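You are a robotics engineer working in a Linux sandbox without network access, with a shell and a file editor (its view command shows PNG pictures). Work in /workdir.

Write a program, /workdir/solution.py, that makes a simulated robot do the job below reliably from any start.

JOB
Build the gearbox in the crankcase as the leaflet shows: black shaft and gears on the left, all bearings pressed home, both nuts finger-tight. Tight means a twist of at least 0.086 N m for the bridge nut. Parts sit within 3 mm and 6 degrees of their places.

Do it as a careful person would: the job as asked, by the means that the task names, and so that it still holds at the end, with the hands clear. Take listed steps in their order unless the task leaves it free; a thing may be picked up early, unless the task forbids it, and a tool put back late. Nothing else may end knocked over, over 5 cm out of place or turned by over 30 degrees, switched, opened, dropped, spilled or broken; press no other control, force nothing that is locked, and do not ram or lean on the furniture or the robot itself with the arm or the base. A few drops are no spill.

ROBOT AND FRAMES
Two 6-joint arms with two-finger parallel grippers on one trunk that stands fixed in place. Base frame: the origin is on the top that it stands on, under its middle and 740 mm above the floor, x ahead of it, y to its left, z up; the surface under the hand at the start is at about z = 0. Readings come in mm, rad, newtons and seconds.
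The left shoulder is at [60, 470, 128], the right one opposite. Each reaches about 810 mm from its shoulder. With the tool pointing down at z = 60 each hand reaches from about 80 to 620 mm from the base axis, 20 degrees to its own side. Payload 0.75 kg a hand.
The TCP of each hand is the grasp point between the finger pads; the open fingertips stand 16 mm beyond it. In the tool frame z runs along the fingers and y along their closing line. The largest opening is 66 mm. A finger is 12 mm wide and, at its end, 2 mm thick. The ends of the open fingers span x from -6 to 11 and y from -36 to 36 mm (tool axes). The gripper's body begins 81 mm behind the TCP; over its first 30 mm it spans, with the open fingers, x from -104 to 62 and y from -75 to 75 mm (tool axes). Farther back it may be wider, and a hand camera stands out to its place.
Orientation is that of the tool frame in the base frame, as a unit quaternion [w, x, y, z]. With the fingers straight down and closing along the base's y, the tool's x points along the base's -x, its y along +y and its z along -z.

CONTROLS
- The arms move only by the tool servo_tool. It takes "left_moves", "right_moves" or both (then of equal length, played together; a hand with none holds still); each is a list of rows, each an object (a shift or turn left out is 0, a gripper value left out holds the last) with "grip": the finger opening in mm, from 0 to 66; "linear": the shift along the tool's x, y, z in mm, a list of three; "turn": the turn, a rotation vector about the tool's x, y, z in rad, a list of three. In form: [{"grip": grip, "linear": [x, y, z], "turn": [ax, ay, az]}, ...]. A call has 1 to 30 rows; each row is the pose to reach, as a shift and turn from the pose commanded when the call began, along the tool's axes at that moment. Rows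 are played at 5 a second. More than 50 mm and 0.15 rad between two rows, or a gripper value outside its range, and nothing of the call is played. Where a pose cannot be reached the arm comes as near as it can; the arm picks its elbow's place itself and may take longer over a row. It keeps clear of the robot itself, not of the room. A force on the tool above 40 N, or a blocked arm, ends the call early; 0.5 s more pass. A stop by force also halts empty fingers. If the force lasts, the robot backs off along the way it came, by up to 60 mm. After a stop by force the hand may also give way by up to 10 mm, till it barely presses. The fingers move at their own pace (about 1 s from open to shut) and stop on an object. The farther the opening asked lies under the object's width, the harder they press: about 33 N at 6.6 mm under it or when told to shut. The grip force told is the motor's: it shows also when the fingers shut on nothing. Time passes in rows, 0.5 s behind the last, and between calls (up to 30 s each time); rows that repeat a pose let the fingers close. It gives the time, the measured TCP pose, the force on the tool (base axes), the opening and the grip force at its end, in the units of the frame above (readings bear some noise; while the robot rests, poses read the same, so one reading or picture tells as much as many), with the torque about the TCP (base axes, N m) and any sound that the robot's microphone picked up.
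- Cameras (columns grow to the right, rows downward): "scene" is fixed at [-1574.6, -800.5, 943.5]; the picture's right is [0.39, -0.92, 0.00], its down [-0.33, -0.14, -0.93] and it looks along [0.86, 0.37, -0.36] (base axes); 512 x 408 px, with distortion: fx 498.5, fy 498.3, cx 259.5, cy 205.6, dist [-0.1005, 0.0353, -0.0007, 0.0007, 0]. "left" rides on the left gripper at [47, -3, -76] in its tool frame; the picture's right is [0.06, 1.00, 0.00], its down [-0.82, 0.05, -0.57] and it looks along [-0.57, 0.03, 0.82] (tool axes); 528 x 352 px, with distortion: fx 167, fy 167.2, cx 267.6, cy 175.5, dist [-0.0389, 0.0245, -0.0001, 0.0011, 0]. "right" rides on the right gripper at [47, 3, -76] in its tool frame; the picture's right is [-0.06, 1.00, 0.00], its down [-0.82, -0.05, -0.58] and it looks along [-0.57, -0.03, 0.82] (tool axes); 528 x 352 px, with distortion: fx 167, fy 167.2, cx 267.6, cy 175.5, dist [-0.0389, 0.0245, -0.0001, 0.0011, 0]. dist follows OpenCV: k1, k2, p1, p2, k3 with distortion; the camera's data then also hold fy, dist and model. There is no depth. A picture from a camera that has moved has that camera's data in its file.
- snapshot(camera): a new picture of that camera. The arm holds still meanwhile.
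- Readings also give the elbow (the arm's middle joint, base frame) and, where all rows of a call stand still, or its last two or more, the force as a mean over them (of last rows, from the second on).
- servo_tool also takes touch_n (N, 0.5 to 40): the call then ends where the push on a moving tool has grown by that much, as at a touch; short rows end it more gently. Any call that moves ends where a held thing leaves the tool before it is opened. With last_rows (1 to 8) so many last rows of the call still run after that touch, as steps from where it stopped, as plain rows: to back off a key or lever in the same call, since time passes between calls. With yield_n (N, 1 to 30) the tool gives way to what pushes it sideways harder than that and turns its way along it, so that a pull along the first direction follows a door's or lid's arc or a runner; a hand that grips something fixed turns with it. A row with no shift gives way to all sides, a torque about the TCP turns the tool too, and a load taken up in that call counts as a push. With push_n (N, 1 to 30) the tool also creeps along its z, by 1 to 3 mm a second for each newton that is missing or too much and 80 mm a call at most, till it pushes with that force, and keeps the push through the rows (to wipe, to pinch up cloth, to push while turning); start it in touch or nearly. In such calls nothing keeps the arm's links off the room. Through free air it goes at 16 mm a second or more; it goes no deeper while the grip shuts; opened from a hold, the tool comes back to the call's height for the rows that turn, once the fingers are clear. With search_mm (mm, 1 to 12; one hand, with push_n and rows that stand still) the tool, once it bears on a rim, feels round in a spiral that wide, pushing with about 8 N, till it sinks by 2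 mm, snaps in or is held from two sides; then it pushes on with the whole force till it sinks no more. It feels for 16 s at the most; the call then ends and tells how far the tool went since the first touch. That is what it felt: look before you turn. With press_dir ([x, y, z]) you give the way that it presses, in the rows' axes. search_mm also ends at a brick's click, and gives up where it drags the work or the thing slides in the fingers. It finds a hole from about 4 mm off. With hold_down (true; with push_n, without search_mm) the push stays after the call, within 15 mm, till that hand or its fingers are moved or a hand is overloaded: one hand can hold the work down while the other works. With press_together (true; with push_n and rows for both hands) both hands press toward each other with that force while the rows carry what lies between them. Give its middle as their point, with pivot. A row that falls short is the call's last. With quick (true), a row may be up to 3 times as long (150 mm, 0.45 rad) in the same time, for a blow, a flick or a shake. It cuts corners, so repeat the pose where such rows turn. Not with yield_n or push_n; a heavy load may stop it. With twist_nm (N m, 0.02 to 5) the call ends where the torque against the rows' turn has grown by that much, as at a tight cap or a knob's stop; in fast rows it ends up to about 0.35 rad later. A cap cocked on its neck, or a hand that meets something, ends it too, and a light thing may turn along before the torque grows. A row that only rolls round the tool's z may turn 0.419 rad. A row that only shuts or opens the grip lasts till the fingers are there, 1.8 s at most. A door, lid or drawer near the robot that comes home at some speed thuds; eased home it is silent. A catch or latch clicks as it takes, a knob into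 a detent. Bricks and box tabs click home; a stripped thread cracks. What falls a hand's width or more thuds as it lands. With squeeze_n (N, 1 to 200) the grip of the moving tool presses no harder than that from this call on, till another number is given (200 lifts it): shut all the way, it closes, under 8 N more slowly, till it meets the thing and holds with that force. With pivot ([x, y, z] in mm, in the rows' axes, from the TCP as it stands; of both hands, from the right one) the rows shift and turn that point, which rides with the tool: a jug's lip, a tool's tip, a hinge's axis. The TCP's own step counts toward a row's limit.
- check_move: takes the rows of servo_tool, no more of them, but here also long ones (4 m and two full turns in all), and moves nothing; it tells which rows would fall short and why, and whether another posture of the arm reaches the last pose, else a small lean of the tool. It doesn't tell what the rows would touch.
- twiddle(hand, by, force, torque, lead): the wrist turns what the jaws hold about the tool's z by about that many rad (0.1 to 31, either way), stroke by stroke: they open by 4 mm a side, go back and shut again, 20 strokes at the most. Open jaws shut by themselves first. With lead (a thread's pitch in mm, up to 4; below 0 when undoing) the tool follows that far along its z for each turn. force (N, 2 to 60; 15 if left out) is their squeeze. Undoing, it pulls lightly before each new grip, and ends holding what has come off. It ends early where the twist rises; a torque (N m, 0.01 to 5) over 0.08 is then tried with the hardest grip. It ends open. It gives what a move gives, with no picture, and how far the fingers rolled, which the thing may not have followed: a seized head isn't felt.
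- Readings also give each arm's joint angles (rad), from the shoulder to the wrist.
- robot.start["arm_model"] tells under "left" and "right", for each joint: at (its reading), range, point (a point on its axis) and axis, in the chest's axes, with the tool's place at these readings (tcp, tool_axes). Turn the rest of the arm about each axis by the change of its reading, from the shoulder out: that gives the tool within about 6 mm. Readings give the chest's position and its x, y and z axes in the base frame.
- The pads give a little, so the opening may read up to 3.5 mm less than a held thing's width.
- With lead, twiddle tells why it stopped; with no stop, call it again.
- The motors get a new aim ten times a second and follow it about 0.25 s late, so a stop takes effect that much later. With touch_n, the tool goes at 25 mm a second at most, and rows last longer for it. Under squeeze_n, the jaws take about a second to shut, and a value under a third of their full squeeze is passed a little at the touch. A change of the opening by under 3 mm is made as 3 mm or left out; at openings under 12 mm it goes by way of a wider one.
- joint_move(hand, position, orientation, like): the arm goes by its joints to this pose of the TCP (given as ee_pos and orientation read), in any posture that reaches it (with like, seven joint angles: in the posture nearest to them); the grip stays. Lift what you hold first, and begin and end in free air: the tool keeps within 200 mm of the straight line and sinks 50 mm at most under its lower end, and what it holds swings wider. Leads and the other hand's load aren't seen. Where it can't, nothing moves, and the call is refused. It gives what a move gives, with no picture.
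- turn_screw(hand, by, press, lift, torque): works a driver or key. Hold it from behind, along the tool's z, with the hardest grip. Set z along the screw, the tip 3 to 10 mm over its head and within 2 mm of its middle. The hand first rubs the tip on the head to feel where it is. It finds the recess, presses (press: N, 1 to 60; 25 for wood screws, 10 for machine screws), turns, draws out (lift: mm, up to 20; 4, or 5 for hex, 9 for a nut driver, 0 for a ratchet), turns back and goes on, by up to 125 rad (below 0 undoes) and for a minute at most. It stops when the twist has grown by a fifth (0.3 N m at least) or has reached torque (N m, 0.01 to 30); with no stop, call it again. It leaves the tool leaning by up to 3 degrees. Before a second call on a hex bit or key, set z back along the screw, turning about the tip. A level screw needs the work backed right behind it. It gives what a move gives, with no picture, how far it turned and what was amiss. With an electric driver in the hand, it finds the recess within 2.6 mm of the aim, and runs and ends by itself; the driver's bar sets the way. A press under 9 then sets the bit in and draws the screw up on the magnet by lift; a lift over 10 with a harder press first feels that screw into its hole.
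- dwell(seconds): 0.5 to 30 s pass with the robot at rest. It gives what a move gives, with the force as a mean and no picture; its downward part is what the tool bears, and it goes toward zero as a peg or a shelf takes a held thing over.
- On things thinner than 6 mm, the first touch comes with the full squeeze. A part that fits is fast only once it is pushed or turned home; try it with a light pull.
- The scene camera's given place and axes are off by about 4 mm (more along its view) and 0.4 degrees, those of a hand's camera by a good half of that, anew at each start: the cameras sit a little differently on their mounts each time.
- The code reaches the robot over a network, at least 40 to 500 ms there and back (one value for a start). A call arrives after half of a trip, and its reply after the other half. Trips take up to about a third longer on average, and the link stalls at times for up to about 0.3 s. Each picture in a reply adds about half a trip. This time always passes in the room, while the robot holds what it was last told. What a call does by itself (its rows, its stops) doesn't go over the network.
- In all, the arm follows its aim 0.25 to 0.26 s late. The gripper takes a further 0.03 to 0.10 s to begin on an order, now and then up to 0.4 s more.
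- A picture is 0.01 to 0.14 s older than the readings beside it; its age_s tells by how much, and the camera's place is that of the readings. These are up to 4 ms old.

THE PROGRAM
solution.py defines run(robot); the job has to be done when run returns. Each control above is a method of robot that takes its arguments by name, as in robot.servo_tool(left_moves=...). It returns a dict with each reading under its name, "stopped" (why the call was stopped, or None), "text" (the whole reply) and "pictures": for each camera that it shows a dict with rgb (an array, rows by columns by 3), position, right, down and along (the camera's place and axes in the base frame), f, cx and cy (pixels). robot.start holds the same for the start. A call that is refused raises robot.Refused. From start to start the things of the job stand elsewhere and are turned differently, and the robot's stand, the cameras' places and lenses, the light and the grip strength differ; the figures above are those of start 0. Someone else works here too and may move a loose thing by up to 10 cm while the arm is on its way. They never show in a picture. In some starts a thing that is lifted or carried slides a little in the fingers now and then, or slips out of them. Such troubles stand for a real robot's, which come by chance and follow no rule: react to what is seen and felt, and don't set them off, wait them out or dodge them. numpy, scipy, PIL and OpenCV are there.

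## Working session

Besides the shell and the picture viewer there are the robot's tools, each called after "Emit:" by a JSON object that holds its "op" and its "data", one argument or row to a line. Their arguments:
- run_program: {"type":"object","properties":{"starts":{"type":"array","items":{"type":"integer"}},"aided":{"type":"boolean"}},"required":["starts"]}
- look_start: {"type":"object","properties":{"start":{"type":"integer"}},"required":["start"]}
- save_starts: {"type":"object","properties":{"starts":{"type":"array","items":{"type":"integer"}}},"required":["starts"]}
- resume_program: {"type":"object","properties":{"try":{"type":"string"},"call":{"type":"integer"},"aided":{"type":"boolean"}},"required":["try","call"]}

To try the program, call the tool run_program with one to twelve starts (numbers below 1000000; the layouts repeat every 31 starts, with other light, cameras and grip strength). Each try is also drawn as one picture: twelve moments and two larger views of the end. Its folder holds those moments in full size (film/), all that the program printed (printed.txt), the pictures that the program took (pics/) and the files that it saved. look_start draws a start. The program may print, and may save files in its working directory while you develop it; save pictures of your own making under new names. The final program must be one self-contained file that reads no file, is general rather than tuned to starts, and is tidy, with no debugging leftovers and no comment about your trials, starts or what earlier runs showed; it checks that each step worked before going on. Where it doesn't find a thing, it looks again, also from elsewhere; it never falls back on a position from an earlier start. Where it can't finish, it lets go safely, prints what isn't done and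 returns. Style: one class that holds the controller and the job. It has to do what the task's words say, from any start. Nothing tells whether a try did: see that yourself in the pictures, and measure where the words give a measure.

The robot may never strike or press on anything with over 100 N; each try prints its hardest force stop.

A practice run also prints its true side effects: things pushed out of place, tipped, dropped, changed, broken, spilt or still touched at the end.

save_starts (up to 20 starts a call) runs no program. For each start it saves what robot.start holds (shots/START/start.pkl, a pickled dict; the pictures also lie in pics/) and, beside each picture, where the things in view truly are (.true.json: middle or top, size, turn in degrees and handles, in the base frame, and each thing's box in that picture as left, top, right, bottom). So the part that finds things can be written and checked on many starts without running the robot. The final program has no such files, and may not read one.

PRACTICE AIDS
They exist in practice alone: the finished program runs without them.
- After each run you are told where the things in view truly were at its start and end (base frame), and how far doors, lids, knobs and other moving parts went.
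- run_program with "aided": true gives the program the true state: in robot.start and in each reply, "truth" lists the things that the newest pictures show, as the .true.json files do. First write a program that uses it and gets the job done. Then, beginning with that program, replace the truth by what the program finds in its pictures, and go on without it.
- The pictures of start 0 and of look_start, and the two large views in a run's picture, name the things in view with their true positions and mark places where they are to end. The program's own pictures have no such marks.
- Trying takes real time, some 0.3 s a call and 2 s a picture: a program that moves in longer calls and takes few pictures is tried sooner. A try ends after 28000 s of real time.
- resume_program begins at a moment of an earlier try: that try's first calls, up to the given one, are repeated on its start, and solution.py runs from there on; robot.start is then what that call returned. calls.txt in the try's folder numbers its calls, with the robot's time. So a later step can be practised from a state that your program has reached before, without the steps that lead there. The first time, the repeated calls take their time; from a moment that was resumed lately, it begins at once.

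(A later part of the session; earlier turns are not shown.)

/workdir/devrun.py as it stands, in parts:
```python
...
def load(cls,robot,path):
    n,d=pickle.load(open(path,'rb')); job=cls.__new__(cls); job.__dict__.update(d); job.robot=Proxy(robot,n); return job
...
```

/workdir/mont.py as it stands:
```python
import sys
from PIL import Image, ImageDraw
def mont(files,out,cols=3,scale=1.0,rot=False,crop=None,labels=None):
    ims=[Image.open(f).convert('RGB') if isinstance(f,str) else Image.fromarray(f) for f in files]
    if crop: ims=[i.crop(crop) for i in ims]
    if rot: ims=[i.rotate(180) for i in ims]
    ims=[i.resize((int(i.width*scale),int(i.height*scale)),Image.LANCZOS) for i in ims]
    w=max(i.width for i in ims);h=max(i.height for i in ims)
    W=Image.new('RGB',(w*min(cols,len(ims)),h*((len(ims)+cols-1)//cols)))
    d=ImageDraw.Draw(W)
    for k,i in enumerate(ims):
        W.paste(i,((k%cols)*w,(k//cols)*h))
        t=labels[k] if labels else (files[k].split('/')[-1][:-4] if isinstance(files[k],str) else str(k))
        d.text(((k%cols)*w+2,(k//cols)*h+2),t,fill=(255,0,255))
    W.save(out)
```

```bash
cd /workdir; cat src/30_vision.py
```

```text
def camera_of(picture):
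    return pose(picture["position"], square([picture["right"], picture["down"], picture["along"]]))


def distort(lens, points):
    k1, k2, p1, p2, k3 = lens.distortion
    x, y = points[..., 0], points[..., 1]
    r = x * x + y * y
    gain = 1 + r * (k1 + r * (k2 + r * k3))
    return np.stack([x * gain + 2 * p1 * x * y + p2 * (r + 2 * x * x),
                     y * gain + p1 * (r + 2 * y * y) + 2 * p2 * x * y], -1)


def project(view, points):
    local = carry(invert(view.camera), points)
    flat = np.clip(local[..., :2] / np.maximum(local[..., 2:], 1e-3), -2.5, 2.5)
    return distort(view.lens, flat) * view.lens.focal + view.lens.centre


def sample(view, image, points, outside=0.0):
    pixels = project(view, points).astype(np.float32)
    return cv2.remap(image, pixels[..., 0], pixels[..., 1], cv2.INTER_CUBIC, borderValue=(outside,) * 3)


def in_sight(view, points):
    """Whether these points fall in the picture and clear of the fingers."""
    pixels = np.rint(project(view, points)).astype(int)
    rows, columns = view.clear.shape
    return view.clear[pixels[..., 1].clip(0, rows - 1), pixels[..., 0].clip(0, columns - 1)]


def rays_to(view, points):
    return unit(carry(invert(view.camera), points))


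def on_plane(camera, rays, frame):
    """Where the camera's rays meet the frame's xy plane, in that frame."""
    local = invert(frame) @ camera
    rays = rays @ local[:3, :3].T
    return local[:3, 3] - rays * (local[2, 3] / rays[..., 2:])


def grid(centre, half, step):
    steps = np.arange(-round(half / step), round(half / step) + 1) * step
    return np.asarray(centre, float) + np.stack(np.meshgrid(steps, steps, [0.0], indexing="ij"), -1)[:, :, 0]


def radii(half, step):
    return np.linalg.norm(grid((0, 0, 0), half, step), axis=2)


def correlate(image, kernel):
    return cv2.filter2D(image, -1, kernel.astype(np.float32), borderType=cv2.BORDER_CONSTANT)


def peaks(score, points, floor, apart):
    """The score's local maxima over the floor, best first, as (score, point) to a fraction of a cell."""
    found = []
    is_peak = (score == ndimage.maximum_filter(score, apart)) & (score > floor)
    for i, j in np.argwhere(is_peak[1:-1, 1:-1]) + 1:
        point = points[i, j].copy()
        for di, dj in ((1, 0), (0, 1)):
            before, here, after = score[i - di, j - dj], score[i, j], score[i + di, j + dj]
            point += (points[i + di, j + dj] - points[i, j]) * (after - before) / (4 * here - 2 * before - 2 * after + 1e-6)
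        found.append((float(score[i, j]), point))
    return sorted(found, key=lambda entry: -entry[0])


def channel(view, axis):
    return view.rgb @ np.float32(axis)


def log_colours(rgb):
    logs = np.log(rgb + 20)
    return np.dstack([logs.mean(2), logs[..., 0] - logs[..., 1], logs[..., 2] - logs[..., 1]])


def against_bench(rgb):
    """The picture's colours less those of the green bench around each pixel."""
    colours = log_colours(rgb)
    smooth = cv2.GaussianBlur(colours, (0, 0), 1.5)
    green = (smooth[..., 1] < -.08) & (smooth[..., 2] < -.04) & (smooth[..., 2] > -.45) & (smooth[..., 0] > 4.1)
    typical = np.median(colours[green], 0) if green.sum() > 300 else np.float32([4.9, -.14, -.15])
    bench = (np.abs(smooth - typical) < (.5, .06, .06)).all(2).astype(np.float32)[..., None]
    weight = cv2.GaussianBlur(bench, (0, 0), 20)[..., None]
    return colours - (cv2.GaussianBlur(colours * bench, (0, 0), 20) + .02 * typical) / (weight + .02)


def likeness(colours, pattern, window):
    """At each cell: the cosine between the colours under the window and the pattern, and their ratio."""
    colours, pattern = colours * COLOUR_WEIGHT, pattern * COLOUR_WEIGHT * window[..., None]
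    common = sum(correlate(np.ascontiguousarray(colours[..., k]), pattern[..., k]) for k in range(3))
    power = np.maximum(correlate((colours ** 2).sum(2), window), 1e-3)
    own = (pattern ** 2).sum()
    return common / np.sqrt(power * own), common / own


def round_parts_in(view, centre, half, kinds=PARTS, step=1.25):
    """The round parts that lie flat within a square, as (kind, score, middle of the top face)."""
    points = grid(np.add(centre, 9 * Z), half + 36, step)
    colours = sample(view, view.colours, points)
    usable = in_sight(view, points) & (unit(points - view.camera[:3, 3])[..., 2] < -.6)
    found = []
    for name in kinds:
        kind = PARTS[name]
        distance = radii(kind.radius + 5, step)
        pattern = np.full(distance.shape + (3,), SHADE, np.float32)
        for radius, colour in kind.bands[::-1]:
            pattern[distance < radius] = colour
        window = distance < kind.radius + (5 if name == "nut" else 2)
        score, strength = likeness(colours, cv2.GaussianBlur(pattern, (0, 0), 1.1 / step), window)
        whole = correlate(usable.astype(np.float32), window / window.sum()) > .9
        for value, point in peaks(score * whole * (strength > .5), points, .76, 9):
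            top = pose(np.add(centre, Z * kind.height))
            found.append((name, value, carry(top, on_plane(view.camera, rays_to(view, point), top))))
    kept = []
    for name, value, point in sorted(found, key=lambda entry: -entry[1] - .002 * PARTS[entry[0]].radius):
        if all(np.linalg.norm(point - other) > .8 * (PARTS[name].radius + PARTS[rival].radius)
               for rival, _, other in kept):
            kept.append((name, value, point))
    return kept


def edges(view, image, points, normals, span):
    """For each point: how far along its normal the image rises most steeply, and how steeply."""
    steps = np.arange(-span, span + .1, .25)
    values = sample(view, image, points[:, None] + normals[:, None] * steps[:, None])
    slopes = ndimage.gaussian_filter1d(values, 1.3, axis=1, order=1, mode="nearest") * 4
    rows, best = np.arange(len(points)), slopes[:, 1:-1].argmax(1) + 1
    before, here, after = slopes[rows, best - 1], slopes[rows, best], slopes[rows, best + 1]
    offsets = steps[best] + .25 * (after - before) / np.maximum(4 * here - 2 * before - 2 * after, 1e-6)
    sound = (here >= before) & (here >= after) & in_sight(view, points)
    return np.where(sound, offsets, 0), np.where(sound, here, 0)


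def ring_rays(view, ring, frame, span=1.75, count=32):
    """Rays to the middle line of a coloured ring that lies about in the frame's xy plane."""
    axis, inner, outer = ring
    image, spokes = channel(view, axis), circle(count) @ frame[:3, :3].T
    inside, rise = edges(view, image, frame[:3, 3] + spokes * inner, spokes, span)
    outside, fall = edges(view, image, frame[:3, 3] + spokes * outer, -spokes, span)
    contrast = np.minimum(rise, fall)
    good = (contrast > max(3, .35 * np.percentile(contrast, 80))) & (np.abs(inside + outside) < 1.5)
    middle = (inner + inside + outer - outside) / 2
    return rays_to(view, frame[:3, 3] + spokes * middle[:, None])[good]


def robust(errors, scale):
    return 1 / np.sqrt(1 + (errors / scale) ** 2)


def plane_slopes(camera, points, normals, up=Z):
    """How points seen on a plane move along their normals when the camera shifts and turns."""
    sight = points - camera[:3, 3]
    along = normals - up * ((normals * sight).sum(1) / (sight @ up))[:, None]
    return np.c_[along, np.cross(sight, along)]


def fit_ring(view, ring, frame, spread, spans=(2.5, 1.5, 1.5)):
    """The pose of a ring near the frame, or None; spread is the doubt in the frame (its own axes)."""
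    radius, start, change = (ring[1] + ring[2]) / 2, frame, np.zeros(5)
    for span in spans:
        rays = ring_rays(view, ring, frame, span)
        if len(rays) < 12:
            return None
        for _ in range(4):
            seen = on_plane(view.camera, rays, frame)
            errors = np.linalg.norm(seen, axis=1) - radius
            local = invert(frame) @ view.camera
            along = plane_slopes(local, seen, unit(seen))[:, :3]
            weights = robust(errors, .4) / .2
            slopes = np.r_[np.c_[along, np.cross(seen, along)[:, :2]] * weights[:, None], np.diag(1 / np.array(spread))]
            change += np.linalg.lstsq(slopes, np.r_[errors * weights, -change / spread], rcond=None)[0]
            frame = start @ pose(change[:3], turn(np.r_[change[3:], 0]))
    return frame if (np.abs(errors) < .45).sum() >= 12 else None


def dark_dots(view, centre, half, floor=.78):
    """Bolt holes: dark dots on a light ground, on the level of the centre."""
    points, distance = grid(centre, half + 7, .6), radii(6, .6)
    grey = sample(view, channel(view, LIGHT), points)
    window = distance < 6
    dot = cv2.GaussianBlur((distance > 2.6).astype(np.float32), (0, 0), 1.2)
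    dot = (dot - dot[window].mean()) * window
    mean = correlate(grey, window / window.sum())
    spread = np.sqrt(np.maximum(correlate(grey * grey, window) - mean ** 2 * window.sum(), 1))
    common = correlate(grey, dot)
    score = common / spread / np.linalg.norm(dot) * (common / (dot ** 2).sum() > .3 * mean + 10)
    inside = (np.abs(points - centre).max(2) < half + .7) & in_sight(view, points)
    return [point for _, point in peaks(score * inside, points, floor, 13)]


def refine_camera(view, rays, points, spread):
    """The camera's pose that puts the rays on the points, within spread of its present one; the misses."""
    change, level = np.zeros(6), pose(Z * points[0, 2])
    for _ in range(8):
        camera = nudged(view.camera, change)
        seen = carry(level, on_plane(camera, rays, level))
        misses = np.linalg.norm(seen - points, axis=1)
        weights = np.tile(robust(misses, max(.4, 2 * np.median(misses))) / .2, 2)
        slopes = np.vstack([plane_slopes(camera, seen, np.tile(axis, (len(seen), 1))) for axis in (X, Y)])
        errors = (points - seen)[:, :2].T.ravel()
        change += np.linalg.lstsq(np.r_[slopes * weights[:, None], np.diag(1 / np.array(spread))],
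                                  np.r_[errors * weights, -change / spread], rcond=None)[0]
    return nudged(view.camera, change), misses


def match_bolt_holes(view, centre, half):
    """Finds the crankcase's pattern of holes unaided: its rough frame and {hole number: ray}, or None."""
    dots = np.array(dark_dots(view, np.r_[centre[:2], RIM_Z], half)[:40]).reshape(-1, 3)
    seen, model = dots[:, :2] @ (1, 1j), BOLT_HOLES @ (1, 1j)
    guesses = []
    for a, b in zip(*np.triu_indices(len(model), 1)):
        scales = (seen[None] - seen[:, None]) / (model[b] - model[a])
        for i, j in np.argwhere((np.abs(np.log(np.abs(scales) + 1e-9)) < .25) & (np.abs(np.angle(scales)) < .8)):
            gaps = np.abs((model - model[a])[:, None] * scales[i, j] + seen[i] - seen)
            guesses.append((np.exp(-(gaps.min(1) / 9) ** 2).sum(), gaps))
    for _, gaps in sorted(guesses, key=lambda guess: -guess[0])[:8]:
        holes = np.flatnonzero(gaps.min(1) < 14)
        if len(holes) < 5:
            continue
        matches = gaps.argmin(1)[holes]
        scale, origin = np.polyfit(model[holes], seen[matches], 1)
        case = pose((origin.real, origin.imag, 0), turn(Z * np.angle(scale)))
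        rays = rays_to(view, dots[matches])
        _, misses = refine_camera(view, rays, bolt_holes(case)[holes], [40] * 3 + [.15] * 3)
        if (misses < .8).sum() >= 5:
            return case, {hole: ray for hole, ray, miss in zip(holes, rays, misses) if miss < .8}
    return None


def bolt_holes(case):
    return carry(case, np.c_[BOLT_HOLES, np.full(len(BOLT_HOLES), RIM_Z)])


def track_bolt_holes(view, case, reach):
    """{hole number: ray} for the holes that show within reach of where they should."""
    rays = {}
    for number, hole in enumerate(bolt_holes(case)):
        sight = hole - view.camera[:3, 3]
        if unit(sight)[2] < -.5 and np.linalg.norm(sight) < 380 and in_sight(view, hole):
            dots = dark_dots(view, hole, reach)
            if dots:
                rays[number] = rays_to(view, dots[0])
    return rays


def fingers(width):
    """The corners of the two fingers in the tool's frame."""
    one = FINGER + Y * width / 2
    return np.array([one, one * (1, -1, 1)])


def clear_of_fingers(view):
    mask = np.ones(view.rgb.shape[:2], np.uint8)
    tool = view.camera @ invert(true_mount(view.arm))
    for corners in fingers(view.width):
        for section in (corners[:8], corners[4:12], corners[8:]):
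            hull = cv2.convexHull(project(view, carry(tool, section)).astype(np.float32))
            cv2.fillConvexPoly(mask, np.rint(hull).astype(np.int32), 0)
    mask[[0, -1]] = mask[:, [0, -1]] = 0
    return cv2.erode(mask, np.ones((5, 5), np.uint8)) > 0


class Failure(Exception):
    """A step that did not work."""
```

```bash
cd /workdir; cat src/40_motion.py src/50_survey.py
```

```text
class Gearbox:
    """The controller of the two arms, and the job."""

    def __init__(self, robot):
        self.robot = robot
        self.arms = [self.new_arm(side) for side in ("left", "right")]
        self.case = None
        self.parts, self.sightings = [], []
        self.note(robot.start)
        for arm in self.arms:
            arm.command = arm.angles.copy()
            arm.mount = invert(chain(arm, arm.angles)[0]) @ camera_of(robot.start["pictures"][arm.side])

    # Moving.

    def new_arm(self, side):
        model, chest = self.robot.start["arm_model"][side], np.round(self.robot.start["chest position"])
        points = np.array(model["point"])[JOINTS] + chest
        return Record(side=side, sign=1 if side == "left" else -1, axes=unit(np.array(model["axis"])[JOINTS]),
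                      points=points, zero=np.array(model["at"])[JOINTS], limits=np.array(model["range"])[JOINTS],
                      tool=pose(model["tcp"] + chest, square(model["tool_axes"])), shoulder=points[1],
                      calibration=np.zeros(len(CALIBRATION_SPREAD)), held=None)

    def note(self, reply):
        """Takes over a reply's readings; the tool's pose gives steadier angles than the joints' own."""
        for arm in self.arms:
            w, x, y, z = reply[arm.side + "_orientation"]
            tool = pose(reply[arm.side + "_ee_pos"], Rotation.from_quat([x, y, z, w]).as_matrix())
            angles = np.array(reply[arm.side + "_joint angles"])[JOINTS]
            solved = solve_chain(arm, tool, angles)
            arm.angles = angles if solved is None else solved
            arm.width = reply[arm.side + "_gripper_width"]
            arm.force = np.array(reply[arm.side + "_wrist_force"])

    def call(self, control, **arguments):
        self.reply = getattr(self.robot, control)(**arguments)
        self.note(self.reply)
        return self.reply["stopped"]

    def play(self, arm, waypoints, grip=None, rest=1, stride=45.0, **options):
        """Commands the arm through these joint angles; gives the reason if it was stopped."""
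        path = [arm.command]
        for goal in waypoints:
            path += list(np.linspace(path[-1], goal, rows_between(arm, path[-1], goal, stride) + 1)[1:])
        path = path[1:] or path
        for first in range(0, len(path), 20):
            chunk = path[first:first + 20] + [path[-1]] * (rest if first + 20 >= len(path) else 0)
            origin = invert(chain(arm, arm.command)[0])
            steps = [origin @ chain(arm, angles)[0] for angles in chunk]
            rows = [{"linear": step[:3, 3].tolist(), "turn": turn_vector(step[:3, :3]).tolist()} for step in steps]
            if grip is not None:
                rows = [dict(row, grip=float(grip)) for row in rows]
            stopped = self.call("servo_tool", **{arm.side + "_moves": rows}, **options)
            arm.command = chunk[-1]
            if stopped:
                arm.command = arm.angles.copy()
                return stopped
        return None

    def shift(self, arm, goal, force=(0, 0, 0), via=(), **options):
        """Moves to the goal, each joint being commanded past it by its friction and by what the force takes."""
        angles, start = joint_angles(arm, goal), via[-1] if len(via) else arm.angles
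        tool, axes, points = chain(arm, angles)
        load = twists(axes, points, tool[:3, 3])[:3].T @ force / STIFFNESS
        ahead = angles + load - start
        lead = np.sign(ahead) * DEAD_BAND * (np.abs(ahead) > STILL)
        return self.play(arm, [*via, start + lead, angles + load + lead], **options)

    def steer(self, arm, goal, via=(), **options):
        """A move in free air, after which the way that each joint went tells where its command lies."""
        start = via[-1] if len(via) else arm.angles
        stopped = self.shift(arm, goal, via=via, **options)
        if not stopped and np.linalg.norm(arm.force) > CONTACT + WEIGHT * (arm.held is not None):
            return "blocked"
        if not stopped:
            moved = arm.angles - start
            arm.command = arm.angles + np.where(np.abs(moved) > 2 * STILL, np.sign(moved) * DEAD_BAND,
                                                np.clip(arm.command - arm.angles, -DEAD_BAND, DEAD_BAND))
        return stopped

    def settle(self, arm, goal, within=.5, tries=6):
        """Steers till the tool rests on the goal; its height may be off by twice as much."""
        for _ in range(tries):
            error = difference(goal, true_tool(arm, arm.angles))
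            if np.linalg.norm(error[:2]) < within and abs(error[2]) < 2 * within and np.abs(error[3:]).max() < .012 * within:
                return True
            if self.steer(arm, goal):
                break
        return False

    def park(self, arm):
        goal = tool_pose(arm.shoulder * (1, 1, 0) + (280, 0, 260), 0)
        self.play(arm, [joint_angles(arm, goal)])

    # Looking and calibrating.

    def look(self, arm):
        """A new picture of the arm's camera, with where that camera truly is."""
        picture = self.robot.snapshot(camera=arm.side)["pictures"][arm.side]
        angles = solve_chain(arm, camera_of(picture) @ invert(arm.mount), arm.angles)
        if angles is not None:
            arm.angles = angles
        lens = Record(focal=np.array([picture["f"], picture["fy"]]), centre=np.array([picture["cx"], picture["cy"]]),
                      distortion=picture["dist"])
        rgb = np.asarray(picture["rgb"], np.float32)
        view = Record(arm=arm, angles=arm.angles, width=arm.width, camera=true_camera(arm, arm.angles)[0], lens=lens, rgb=rgb,
                      colours=against_bench(rgb))
        view.clear = clear_of_fingers(view)
        return view

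    def look_from(self, arm, position, yaw, lean=0.0, roll=0.0):
        angles = joint_angles(arm, tool_pose(position, yaw, lean) @ pose(axes=turn(X * roll)))
        if angles is None or not self.travel(arm, angles):
            return None
        return self.look(arm)

    def travel(self, arm, angles):
        return not self.play(arm, [angles], rest=3)

    def record(self, view, marks, rays):
        """Keeps rays to bolt holes (by number) or parts for the calibration, and fits it anew."""
        if marks:
            self.sightings.append(Record(arm=view.arm, angles=view.angles, marks=marks, rays=np.array(rays)))
            self.calibrate()
            view.camera = true_camera(view.arm, view.angles)[0]

    def calibrate(self):
        """Fits both arms' errors and the places of the crankcase and the parts to all the sightings."""
        size = len(CALIBRATION_SPREAD)
        parts = {id(mark): mark for seen in self.sightings for mark in seen.marks if isinstance(mark, Record)}
        columns = {key: 2 * size + 3 + 2 * index for index, key in enumerate(parts)}
        spread = np.r_[CALIBRATION_SPREAD, CALIBRATION_SPREAD, np.full(3 + 2 * len(parts), 1e3)]
        for scale in (8, 2, .8, .8):
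            normal, pull = np.diag(spread ** -2), np.zeros(len(spread))
            pull[:2 * size] = -np.concatenate([arm.calibration for arm in self.arms]) / spread[:2 * size] ** 2
            holes = bolt_holes(self.case)
            for seen in self.sightings:
                camera, slopes = true_camera(seen.arm, seen.angles)
                points = np.array([mark.top if id(mark) in parts else holes[mark] for mark in seen.marks])
                rays = seen.rays @ camera[:3, :3].T
                hits = camera[:3, 3] + rays * ((points[:, 2] - camera[2, 3]) / rays[:, 2])[:, None]
                doubt = np.linalg.norm(hits - camera[:3, 3], axis=1) / -rays[:, 2] / 900 + .15
                weights = robust(np.linalg.norm(points - hits, axis=1), scale * doubt / .4) / doubt
                for axis in (0, 1):
                    rows, first = np.zeros((len(points), len(spread))), 0 if seen.arm is self.arms[0] else size
                    rows[:, first:first + size] = plane_slopes(camera, hits, np.eye(3)[[axis] * len(hits)]) @ slopes
                    for row, mark, point in zip(rows, seen.marks, points):
                        if id(mark) in parts:
                            row[columns[id(mark)] + axis] = -1
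                        else:
                            row[2 * size + axis] = -1
                            row[2 * size + 2] = -np.cross(Z, point - self.case[:3, 3])[axis]
                    rows *= weights[:, None]
                    normal += rows.T @ rows
                    pull += rows.T @ ((points - hits)[:, axis] * weights)
            change = np.linalg.solve(normal, pull)
            for index, arm in enumerate(self.arms):
                arm.calibration = arm.calibration + change[index * size:(index + 1) * size]
            x, y, yaw = change[2 * size:2 * size + 3]
            self.case = nudged(self.case, np.array([x, y, 0, 0, 0, yaw]))
            for key, part in parts.items():
                part.top = part.top + np.r_[change[columns[key]:columns[key] + 2], 0]

    def sight_case(self, view):
        """Records the bolt holes that show in the view; gives their number."""
        if self.case is not None and sum(seen.arm is view.arm for seen in self.sightings) >= 3:
            rays = track_bolt_holes(view, self.case, 8)
        else:
            centre = np.r_[CASE_AHEAD, view.camera[1, 3], 0] if self.case is None else self.case[:3, 3]
            match = match_bolt_holes(view, centre, 230)
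            if match is None:
                return 0
            rays = match[1]
            if self.case is None:
                self.case = match[0]
        self.record(view, list(rays), list(rays.values()))
        return len(rays)

    def sight_parts(self, view):
        """Enters the ringed parts that show in the view into the list, and records them."""
        marks, rays = [], []
        below = view.camera[:3, 3] * (1, 1, 0)
        for name, score, top in round_parts_in(view, below, min(300, 1.2 * view.camera[2, 3])):
            ring = PARTS[name].ring and fit_ring(view, PARTS[name].ring, pose(top), [3, 3, .1, .002, .002])
            if ring is None:
                continue
            known = [part for part in self.parts if part.name == name and np.linalg.norm(part.top - top) < 25]
            if not known:
                self.parts.append(Record(name=name, top=ring[:3, 3] * (1, 1, 0) + Z * PARTS[name].height))
            marks.append(known[0] if known else self.parts[-1])
            rays.append(rays_to(view, ring[:3, 3]))
        self.record(view, marks, rays)

    def find_case(self, arm):
        """Scans along the bench till the crankcase's holes show."""
        first = (200, 110, 20) if self.case is None else (max(0, self.case[1, 3] * arm.sign + 90),)
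        for side in (*first, 160, 60, -20, 250):
            for ahead, yaw, lean in ((290, -1.3, .2), (240, -.6, .25), (330, -2.1, .15)):
                view = self.look_from(arm, (ahead, arm.sign * side, 175), arm.sign * yaw, lean + max(0, 70 - side) / 250)
                if view and self.sight_case(view):
                    return True
        return False

    def survey(self, arm):
        """Looks at the crankcase and over the arm's half of the bench, with the wrist turned all ways."""
        if not self.find_case(arm):
            raise Failure("the crankcase was not found")
        middle = max(self.case[1, 3] * arm.sign, 10)
        stands = [(290, middle + 70, -1.5, .1, 0), (330, middle + 60, -2.6, 0, -.15), (260, middle + 40, -.6, .15, .1),
                  (250, middle + 20, .4, 0, .15), (330, middle + 110, -1.9, .3, -.1), (220, middle + 100, -1.0, -.1, -.15),
                  (200, 130, -2.9, .1, 0), (190, 260, -2.6, .1, .1), (290, 280, -.9, -.1, 0), (390, 260, .5, .1, -.1),
                  (420, 330, -.4, .2, .1), (400, 420, 1.5, 0, -.1), (320, 440, 2.4, .15, .1), (300, 400, -1.7, .1, -.1)]
        for ahead, side, yaw, lean, roll in stands:
            view = self.look_from(arm, (ahead, arm.sign * side, 170), arm.sign * yaw, lean, arm.sign * roll)
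            if view:
                self.sight_case(view)
                self.sight_parts(view)
        self.park(arm)
```

```bash
cd /workdir; cat build.py devrun.py ex.py vw.py solution.py
```

```text
import glob
open('/workdir/gearbox.py','w').write(''.join(open(f).read() for f in sorted(glob.glob('/workdir/src/*.py'))))
"""dev wrapper: logs every call, pickles state for resume."""
import numpy as np, pickle, time, os, json, traceback
np.set_printoptions(linewidth=200,suppress=True,precision=2)
LOG=open('log.txt','w')
def log(*a): print(*a,file=LOG,flush=True)
class Proxy:
    def __init__(s,robot,n=0): s._r=robot; s.start=robot.start; s.Refused=robot.Refused; s.n=n; s.texts=open('texts.txt','w'); s.t=0; s.truth=robot.start.get('truth')
    def __getattr__(s,name):
        f=getattr(s._r,name)
        def g(**kw):
            s.n+=1
            try: r=f(**kw)
            except s.Refused as e:
                log(s.n,'REFUSED',name,e); raise
            s.t=r.get('t',s.t)
            if r.get('truth'): s.truth=r['truth']
            print('###',s.n,name,{k:(len(v) if k.endswith('moves') else v) for k,v in kw.items()},'\n',r['text'],file=s.texts,flush=True)
            if r.get('stopped'): log(s.n,'STOPPED',name,r['stopped'])
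            return r
        return g
def save(job,tag=''):
    d={k:v for k,v in job.__dict__.items() if k not in('robot','reply')}
    pickle.dump((job.robot.n,d),open(f'state_{job.robot.n:04d}.pkl','wb')); log(job.robot.n,'STATE',tag,'t=%.0f'%job.robot.t)
def load(cls,robot,path):
    n,d=pickle.load(open(path,'rb')); job=cls.__new__(cls); job.__dict__.update(d); job.robot=Proxy(robot,n); return job
def keep_views(job):
    """store every view (small) for offline work"""
    os.makedirs('views',exist_ok=True); cls=type(job); look=cls.look
    def look2(s,arm):
        v=look(s,arm)
        pickle.dump(dict(n=s.robot.n,side=arm.side,angles=v.angles,camera=v.camera,lens=v.lens,rgb=v.rgb.astype(np.uint8),width=arm.width,arm=arm,others=[a.angles for a in s.arms],case=s.case,truth=s.robot.truth),open(f'views/{s.robot.n:04d}.pkl','wb'))
        return v
    cls.look=look2
"""experiment helpers"""
from devrun import *
from gearbox import *
def T(a): return true_tool(a,a.angles)
def truth(job,name):
    return [(t['centre'],t.get('tilt_deg',t.get('tilt')),t['foot_top_z']) for t in (job.robot.truth or []) if name in t['name']]
def grip_pose(centre,yaw,depth,lean=0):
    # pad centre on the part's axis, tips `depth` below the centre
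    return tool_pose(centre,yaw,lean)@pose((-3,0,depth-TIP))
def pick(job,a,part,yaw,depth,opening,squeeze=None):
    k=PARTS[part.name]
    job.steer(a,tool_pose(np.r_[part.top[:2],170],yaw),grip=opening)
    job.steer(a,grip_pose(part.top+Z*30,yaw,0),rest=2)
    v=job.look(a); top=part.top
    if k.ring:
        r=fit_ring(v,k.ring,pose(part.top),[3,3,.1,.002,.002]); log('located',part.name,r[:3,3],r[:3,3]-part.top); top=r[:3,3]
    job.settle(a,grip_pose(top+Z*4,yaw,0),within=1); ok=job.settle(a,grip_pose(top,yaw,depth),within=.4)
    log('at grip',ok,difference(grip_pose(top,yaw,depth),T(a))[:3])
    job.play(a,[],grip=0,rest=3,**({'squeeze_n':squeeze} if squeeze else {})); log('closed',a.width,job.reply[a.side+'_grasp_force'],difference(grip_pose(top,yaw,depth),T(a))[:3])
    held=invert(T(a))@pose(top)
    job.steer(a,shifted(T(a),40*Z),stride=15,rest=2); v=job.look(a); log('lifted',a.width,a.force)
    if k.ring:
        r=fit_ring(v,k.ring,T(a)@held,[2,2,2,.05,.05]); h2=invert(T(a))@r; log('held',held[:3,3],h2[:3,3],np.degrees(turn_vector(held[:3,:3].T@h2[:3,:3]))); held=h2
    a.held=held
    job.steer(a,shifted(T(a),(175-T(a)[2,3])*Z))
def fix(job,a):
    v=job.look(a); rays=track_bolt_holes(v,job.case,4)
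    if len(rays)<2: log('fix none'); return np.eye(4),v
    cam,miss=refine_camera(v,np.array(list(rays.values())),bolt_holes(job.case)[list(rays)],[1,1,1,.003,.003,.003])
    C=cam@invert(v.camera); log('fix',list(rays),miss,carry(C,T(a)[:3,3])-T(a)[:3,3],np.degrees(turn_vector(C[:3,:3])))
    return C,v
def upright(a,top,yaw):
    """tool pose that holds the part upright with its top centre at top"""
    base=tool_pose((0,0,0),yaw); ax=(base@a.held)[:3,2]
    base=pose(axes=turn(np.cross(ax,Z)))@base
    return shifted(base,top-(base@a.held)[:3,3])
def last(job): return ' | '.join(l for l in job.reply['text'].split('\n') if not l.startswith(('t:','left_','right_','chest','head',' t:')) and 'joints allow' not in l)
SPIRAL=[(0,0),(0,0),(.6,0),(0,.6),(-.6,0),(0,-.6),(1,1),(-1,1),(-1,-1),(1,-1)]
def insert(job,a,C,rim_top,yaw,sink=3.5,need=2,hover=2.5):
    """rim_top: where the part's top centre is as its bottom meets the rim"""
    where=lambda:(C@T(a)@a.held)[:3,3]-rim_top
    for dx,dy in SPIRAL:
        goal=invert(C)@upright(a,rim_top+(dx,dy,0),yaw)
        n=job.robot.n; ok=job.settle(a,shifted(goal,hover*Z),within=.4); w0=where()
        job.shift(a,shifted(goal,-sink*Z),stride=2,rest=2); log(job.robot.n,'try',(dx,dy),ok,job.robot.n-n,w0,'->',where(),a.force)
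        if where()[2]<-need: return goal,where
        job.shift(a,shifted(goal,hover*Z))
    return None,where
def tomine(job):
    A=[];B=[]
    for p in job.parts:
        c=min((np.array(t['centre'][:2]) for t in job.robot.start['truth']),key=lambda c:np.linalg.norm(c-p.top[:2]))
        if np.linalg.norm(c-p.top[:2])<15: A.append(c@(1,1j));B.append(p.top[:2]@(1,1j))
    s,o=np.polyfit(A,B,1)
    return lambda x,y,z:np.array([((x+1j*y)*s+o).real,((x+1j*y)*s+o).imag,z])
def approach(job,a,goal,within=.4,tries=5,rise=6,gain=1.,show=True):
    q=joint_angles(a,goal); up=joint_angles(a,shifted(goal,rise*Z))-q
    way=np.where(up>0,-1,1); way[[0,3,5]]=1; lead=way*DEAD_BAND
    E=[]
    for k in range(tries):
        c=q+lead
        job.play(a,[c+up-3.2*lead,c+up-3.2*lead,c+up-.5*lead,c+.6*up,c+.3*up,c+.1*up,c],rest=1)
        e=difference(goal,T(a)); E.append(e[:3])
        a.command=a.command+(a.angles-q)*(gain if k else 1)
        if np.linalg.norm(e[:2])<within and abs(e[2])<1.5: break
    if show: log('   approach',*E)
    return lead
import pickle,glob,numpy as np,cv2
from gearbox import *
from mont import mont
np.set_printoptions(linewidth=200,suppress=True,precision=2)
def getv(f):
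    d=pickle.load(open(f,'rb')); v=Record(**d); v.img=v.rgb; v.rgb=v.rgb.astype(np.float32); v.colours=against_bench(v.rgb); v.clear=clear_of_fingers(v); return v
def views(run,lo=0,hi=9999): return [getv(f) for f in sorted(glob.glob(f'/workdir/runs/{run}/views/*.pkl')) if lo<=int(f[-8:-4])<=hi]
def show(vs,cols=3,scale=1,crop=None,out='/workdir/v/a.png'): mont([v.img for v in vs],out,cols=cols,scale=scale,rot=True,crop=crop,labels=[str(v.n) for v in vs])
if __name__=='__main__':
    import sys
    a=sys.argv; vs=views(a[1],int(a[2]),int(a[3])); mode=a[4] if len(a)>4 else ''
    if mode=='z': show(vs,cols=4,scale=1.9,crop=(165,60,365,250))
    elif mode=='s': show(vs,cols=4,scale=.72)
    else: show(vs)
    print([v.n for v in vs])
def fixed(v,spread=(1,1,1,.003,.003,.003)):
    rays=track_bolt_holes(v,v.case,4)
    if len(rays)>=2: v.camera,miss=refine_camera(v,np.array(list(rays.values())),bolt_holes(v.case)[list(rays)],list(spread))
    return len(rays)
import sys; sys.path.insert(0,'/workdir')
from ex import *
np.set_printoptions(precision=1)
def run(robot):
    job=load(Gearbox,robot,'/workdir/runs/008_start10/state_0068.pkl'); keep_views(job)
    L,R=job.arms
    part=[p for p in job.parts if p.name=='large bearing'][1]; home=part.top.copy(); ring=PARTS[part.name].ring
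    seat=carry(job.case,(-.2,SEAT_Y,SEAT_Z)); yaw=-np.pi/2+.45
    for dx,dy in ((0,0),(0,.8),(0,-.8),(.8,0),(0,1.4),(0,-1.4),(-1.4,0),(1,-1)):
        pick(job,L,part,yaw,5,44)
        job.steer(L,upright(L,seat+Z*115,yaw)); job.steer(L,upright(L,seat+Z*20,yaw),rest=2)
        C,v=fix(job,L)
        where=lambda:(C@T(L)@L.held)[:3,3]-seat-10*Z
        goal=invert(C)@upright(L,seat+(dx,dy,12),yaw); job.settle(L,goal,within=.4); w0=where()
        job.shift(L,shifted(goal,-6.5*Z),stride=2,rest=1); w1=where(); F=L.force
        job.play(L,[],grip=37,rest=2); L.held=None
        job.steer(L,shifted(goal,4*Z)); v=job.look(L); v.camera=C@v.camera
        r=fit_ring(v,ring,pose(seat+4*Z),[2,2,4,.15,.15],spans=(3.5,2.5,1.5,1.5))
        log('>>>',(dx,dy),w0,'->',w1,F,'after',r[:3,3]-seat,np.degrees(r[:2,2]),truth(job,'large'))
        top=carry(invert(C),r[:3,3]); g=grip_pose(top,yaw,min(5,r[2,3]-SEAT_Z-1.3)); job.settle(L,g,within=.6); job.play(L,[],grip=0,rest=3)
        L.held=invert(T(L))@pose(top); job.steer(L,shifted(T(L),15*Z),stride=4); job.steer(L,shifted(T(L),100*Z))
        job.steer(L,upright(L,home+150*Z,yaw)); job.steer(L,upright(L,home+10*Z,yaw)); job.steer(L,upright(L,home,yaw)); job.play(L,[],grip=44,rest=2); L.held=None
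        job.steer(L,shifted(T(L),40*Z),rest=2); v=job.look(L); f=round_parts_in(v,home*(1,1,0),20,['large bearing']); part.top=f[0][2]
```

```bash
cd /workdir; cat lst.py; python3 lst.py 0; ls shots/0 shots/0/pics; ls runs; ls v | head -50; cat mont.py
```

```text
import json,sys,glob
for s in sys.argv[1:]:
    th={}
    for c in ['scene','left','right']:
        for t in json.load(open(f'shots/{s}/pics/000_{c}.true.json'))['things']:
            th[(t['name'],tuple(t['centre']))]=t
    print('--',s)
    for t in th.values():
        print('  ',t['name'],t['centre'],t['size'],t['yaw'],t['tilt'],t['foot_top_z'],{k:v for k,v in t.items() if k not in('name','centre','size','yaw','tilt','foot_top_z','box')} or '')
-- 0
   main shaft [478.0, 319.0, 11.0] [28.0, 27.0, 83.0] -140.0 97 [-12.0, 34.0] 
   output shaft [383.0, 286.0, 56.0] [21.0, 21.0, 97.0] -110.0 0 [7.0, 104.0] 
   white ringed silver gear [237.0, -201.0, 6.0] [61.0, 61.0, 12.0] -66.0 0 [0.0, 12.0] 
   red ringed black gear [101.0, 276.0, 6.0] [35.0, 34.0, 12.0] -24.0 0 [0.0, 12.0] 
   red ringed silver gear [332.0, -123.0, 6.0] [54.0, 54.0, 12.0] 61.0 0 [0.0, 12.0] 
   yellow ringed black gear [173.0, 338.0, 6.0] [40.0, 40.0, 12.0] -66.0 0 [0.0, 12.0] 
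   yellow ringed silver gear [109.0, -86.0, 6.0] [49.0, 49.0, 12.0] 36.0 0 [0.0, 12.0] 
   blue ringed black gear [180.0, 157.0, 6.0] [45.0, 45.0, 12.0] -98.0 0 [0.0, 12.0] 
   blue ringed silver gear [131.0, -212.0, 6.0] [43.0, 44.0, 12.0] 152.0 0 [0.0, 12.0] 
   brass spacer [445.0, 445.0, 4.0] [24.0, 24.0, 8.0] 50.0 0 [0.0, 8.0] 
   bearing bridge [453.0, -185.0, 5.0] [186.0, 41.0, 10.0] -56.0 0 [0.0, 10.0] 
   front sprocket [220.0, -433.0, 6.0] [59.0, 59.0, 12.0] -29.0 0 [0.0, 12.0] 
   large bearing [315.0, 194.0, 5.0] [32.0, 32.0, 10.0] -180.0 0 [0.0, 10.0] 
   large bearing [302.0, 271.0, 5.0] [32.0, 32.0, 10.0] -106.0 0 [0.0, 10.0] 
   small bearing [243.0, 305.0, 4.0] [28.0, 28.0, 8.0] 94.0 0 [0.0, 8.0] 
   bridge nut [332.0, -279.0, 5.0] [17.0, 17.0, 10.0] -106.0 0 [0.0, 10.0] 
shots/0:
pics
start.pkl

shots/0/pics:
000_left.json
000_left.png
000_left.true.json
000_right.json
000_right.png
000_right.true.json
000_scene.json
000_scene.png
000_scene.true.json
002_start1
003_start10
004_start10
005_start10
006_start10
007_start2
007_start7
008_start10
008_start14
009_start10
010_start10
011_start10
012_start10
013_start10
014_start10
015_start10
016_start10
017_start10
018_start10
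a.png
b.png
ba.pkl
holes.pkl
o1.txt
o2.txt
obs.pkl
s10.png
s7.png
scenes0.png
scenes1.png
import sys
from PIL import Image, ImageDraw
def mont(files,out,cols=3,scale=1.0,rot=False,crop=None,labels=None):
    ims=[Image.open(f).convert('RGB') if isinstance(f,str) else Image.fromarray(f) for f in files]
    if crop: ims=[i.crop(crop) for i in ims]
    if rot: ims=[i.rotate(180) for i in ims]
    ims=[i.resize((int(i.width*scale),int(i.height*scale)),Image.LANCZOS) for i in ims]
    w=max(i.width for i in ims);h=max(i.height for i in ims)
    W=Image.new('RGB',(w*min(cols,len(ims)),h*((len(ims)+cols-1)//cols)))
    d=ImageDraw.Draw(W)
    for k,i in enumerate(ims):
        W.paste(i,((k%cols)*w,(k//cols)*h))
        t=labels[k] if labels else (files[k].split('/')[-1][:-4] if isinstance(files[k],str) else str(k))
        d.text(((k%cols)*w+2,(k//cols)*h+2),t,fill=(255,0,255))
    W.save(out)
```

View /workdir/start0/pics/000_scene.png

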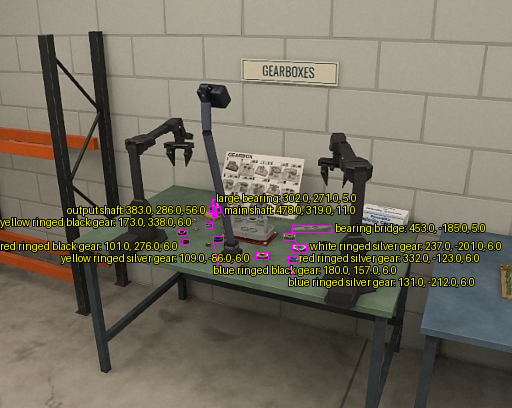

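```bash
cd /workdir; cat > t2.py <<'E'
import json,numpy as np
names=set()
for s in range(20):
    th={}
    for c in ['scene','left','right']:
        for t in json.load(open(f'shots/{s}/pics/000_{c}.true.json'))['things']:
            th[(t['name'],tuple(t['centre']))]=t
    o=[]
    for t in th.values():
        names.add(t['name'])
        if any(k in t['name'] for k in('shaft','bearing bridge','crank','leaf','board','glove')):
            o.append('%s %s y%d t%d'%(t['name'].replace('bearing ','').replace(' shaft',''),[int(c) for c in t['centre']],t['yaw'],t['tilt']))
    print(s,len(th),'; '.join(sorted(o)))
print(names)
E
python3 t2.py; python3 -c "
import pickle;d=pickle.load(open('/workdir/shots/0/start.pkl','rb'));print(d.keys());print(d['arm_model']['left'])"; cat runs/008_start14/printed.txt | head -30; ls runs/008_start14 runs/008_start14/views
```

```text
0 16 bridge [453, -185, 5] y-56 t0; main [478, 319, 11] y-140 t97; output [383, 286, 56] y-110 t0
1 16 bridge [530, -347, 5] y-155 t0; main [392, 263, 42] y76 t0; output [430, 75, 56] y-93 t0
2 16 bridge [441, -205, 5] y39 t0; main [565, 411, 42] y-143 t0; output [412, 331, 56] y-88 t0
3 16 bridge [425, -109, 5] y-93 t0; main [464, 393, 42] y-98 t0; output [403, 274, 56] y-94 t0
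4 16 bridge [503, -238, 5] y119 t0; main [342, 293, 17] y-79 t82; output [434, 242, 56] y-84 t0
5 16 bridge [441, -299, 5] y91 t0; main [384, 158, 42] y69 t0; output [456, 80, 56] y-87 t0
6 16 bridge [386, -446, 5] y-88 t0; main [338, 130, 42] y59 t0; output [436, 142, 56] y-78 t0
7 16 bridge [220, -355, 5] y-176 t0; main [427, 387, 49] y-109 t0; output [405, 320, 56] y-109 t0
8 16 bridge [506, -231, 5] y104 t0; main [486, 348, 42] y-43 t0; output [431, 199, 56] y-110 t0
9 16 bridge [415, -422, 5] y-174 t0; main [458, 228, 42] y139 t0; output [400, 192, 56] y-85 t0
10 16 bridge [541, -202, 5] y165 t0; main [354, 311, 42] y119 t0; output [412, 221, 56] y-92 t0
11 16 bridge [508, -420, 5] y-83 t0; main [397, 170, 49] y-91 t0; output [396, 100, 56] y-91 t0
12 16 bridge [507, -243, 5] y-1 t0; main [513, 306, 42] y-141 t0; output [379, 249, 56] y-93 t0
13 16 bridge [557, -152, 5] y-22 t0; main [405, 359, 49] y-97 t0; output [397, 289, 56] y-97 t0
14 16 bridge [157, -640, 5] y161 t0; main [458, 136, 42] y-152 t0; output [406, 35, 56] y-90 t0
15 16 bridge [313, -420, 5] y-130 t0; main [407, 408, 11] y-155 t97; output [378, 238, 56] y-84 t0
16 16 bridge [544, -338, 5] y148 t0; main [403, 176, 42] y-81 t0; output [467, 31, 56] y-57 t0
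17 16 bridge [410, -303, 5] y-98 t0; main [248, 165, 42] y-170 t0; output [406, 132, 56] y-90 t0
18 16 bridge [484, -282, 5] y26 t0; output [391, 252, 56] y-85 t0
19 16 bridge [475, -517, 5] y147 t0; main [556, 163, 42] y-100 t0; output [391, 178, 56] y-93 t0
{'main shaft', 'yellow ringed silver gear', 'white ringed silver gear', 'red ringed silver gear', 'blue ringed silver gear', 'output shaft', 'bearing bridge', 'brass spacer', 'large bearing', 'yellow ringed black gear', 'bridge nut', 'red ringed black gear', 'front sprocket', 'blue ringed black gear', 'small bearing'}
dict_keys(['stopped', 'text', 't', 'left_ee_pos', 'left_orientation', 'left_wrist_force', 'left_torque', 'left_gripper_width', 'left_grasp_force', 'left_joint angles', 'left_elbow', 'right_ee_pos', 'right_orientation', 'right_wrist_force', 'right_torque', 'right_gripper_width', 'right_grasp_force', 'right_joint angles', 'right_elbow', 'chest position', 'chest axes', 'pictures', 'arm_model'])
{'at': [-0.00332, -0.06283, 0.0, 1.53606, 0.00157, 1.68354, -0.00576], 'range': [[-3.05433, 3.05433], [-1.81514, 1.22173], [0.0, 0.0], [0.03491, 3.10669], [-3.05433, 3.05433], [-1.8326, 2.19911], [-3.05433, 3.05433]], 'point': [[60.0, 470.0, -48.0], [60.0, 470.0, 0.0], [60.0, 470.0, 0.0], [100.6, 470.1, 303.2], [299.6, 470.8, 322.7], [399.2, 471.2, 332.4], [397.6, 471.0, 227.7]], 'axis': [[0.0, 0.0, -1.0], [-0.0034, 1.0, 0.0], [0.0, 0.0, 0.0], [-0.0034, 1.0, 0.0], [-0.9952, -0.0034, -0.0974], [-0.0032, 1.0, -0.0015], [0.0153, 0.0016, 0.9999]], 'slides': [False, False, False, False, False, False, False], 'tcp': [396.2, 470.8, 132.7], 'tool_axes': [[-0.9999, 0.0017, 0.0145], [0.0017, 1.0, -0.0016], [-0.0145, -0.0016, -0.9999]]}
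runs/008_start14:
calls.txt
film
film.png
log.txt
pics
printed.txt
solution.py
state_0084.pkl
texts.txt
views

runs/008_start14/views:
0004.pkl
0006.pkl
0008.pkl
0010.pkl
0012.pkl
0014.pkl
0016.pkl
0018.pkl
0020.pkl
0022.pkl
0024.pkl
0026.pkl
0028.pkl
0030.pkl
0032.pkl
0034.pkl
0036.pkl
0038.pkl
0040.pkl
0042.pkl
0044.pkl
0046.pkl
0049.pkl
0052.pkl
0054.pkl
0056.pkl
0058.pkl
0060.pkl
0062.pkl
0064.pkl
0066.pkl
0068.pkl
0070.pkl
0072.pkl
0074.pkl
0076.pkl
0078.pkl
0080.pkl
0083.pkl
```

```bash
cd /workdir; python3 vw.py 008_start14 0 44 s; cat runs/008_start14/log.txt; cat runs/008_start14/solution.py
```

```text
[4, 6, 8, 10, 12, 14, 16, 18, 20, 22, 24, 26, 28, 30, 32, 34, 36, 38, 40, 42, 44]
left 50 17 [0.   0.   0.82] [ 0.15 -0.21 -0.   -0.02  0.05  1.94  0.64 -1.53] [2.32 1.37 2.22] [-0.02  0.1   0.06]
right 84 42 [-0.54  0.21  0.18] [-0.01 -0.19  1.06  0.14  0.13 -2.06 -1.73  1.56] [ 0.52 -0.39 -4.45] [-0.17 -0.07 -0.04]
[ 277.89 -149.63    0.  ] 0.007000034818352174
small bearing [313.17 141.32   8.  ] 7
large bearing [282.99  83.02  10.  ] 10
red black gear [244.56  15.83  12.  ] 6
large bearing [334.23 -18.64  10.  ] 3
spacer [446.26 -27.91   8.  ] 2
small bearing [435.68 196.84   8.  ] 4
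blue black gear [163.74  -1.95  12.  ] 2
yellow black gear [155.82 198.12  12.  ] 4
yellow silver gear [  90.73 -183.48   12.  ] 3
red silver gear [ 300.36 -294.12   12.  ] 6
blue silver gear [ 192.84 -354.71   12.  ] 6
white gear [  93.76 -312.51   12.  ] 2
84 STATE  t=208
import sys; sys.path.insert(0,'/workdir')
from devrun import *
from gearbox import *
def run(robot):
    job=Gearbox(Proxy(robot)); keep_views(job)
    for a in job.arms: job.park(a)
    for a in job.arms:
        job.survey(a); log(a.side,job.robot.n,len(job.sightings),a.calibration[:3],np.degrees(a.calibration[3:11]),a.calibration[11:14],np.degrees(a.calibration[14:]))
    log(job.case[:3,3],job.case[1,0])
    for p in job.parts: log(p.name,p.top,sum(any(m is p for m in s.marks) for s in job.sightings))
    save(job)
```

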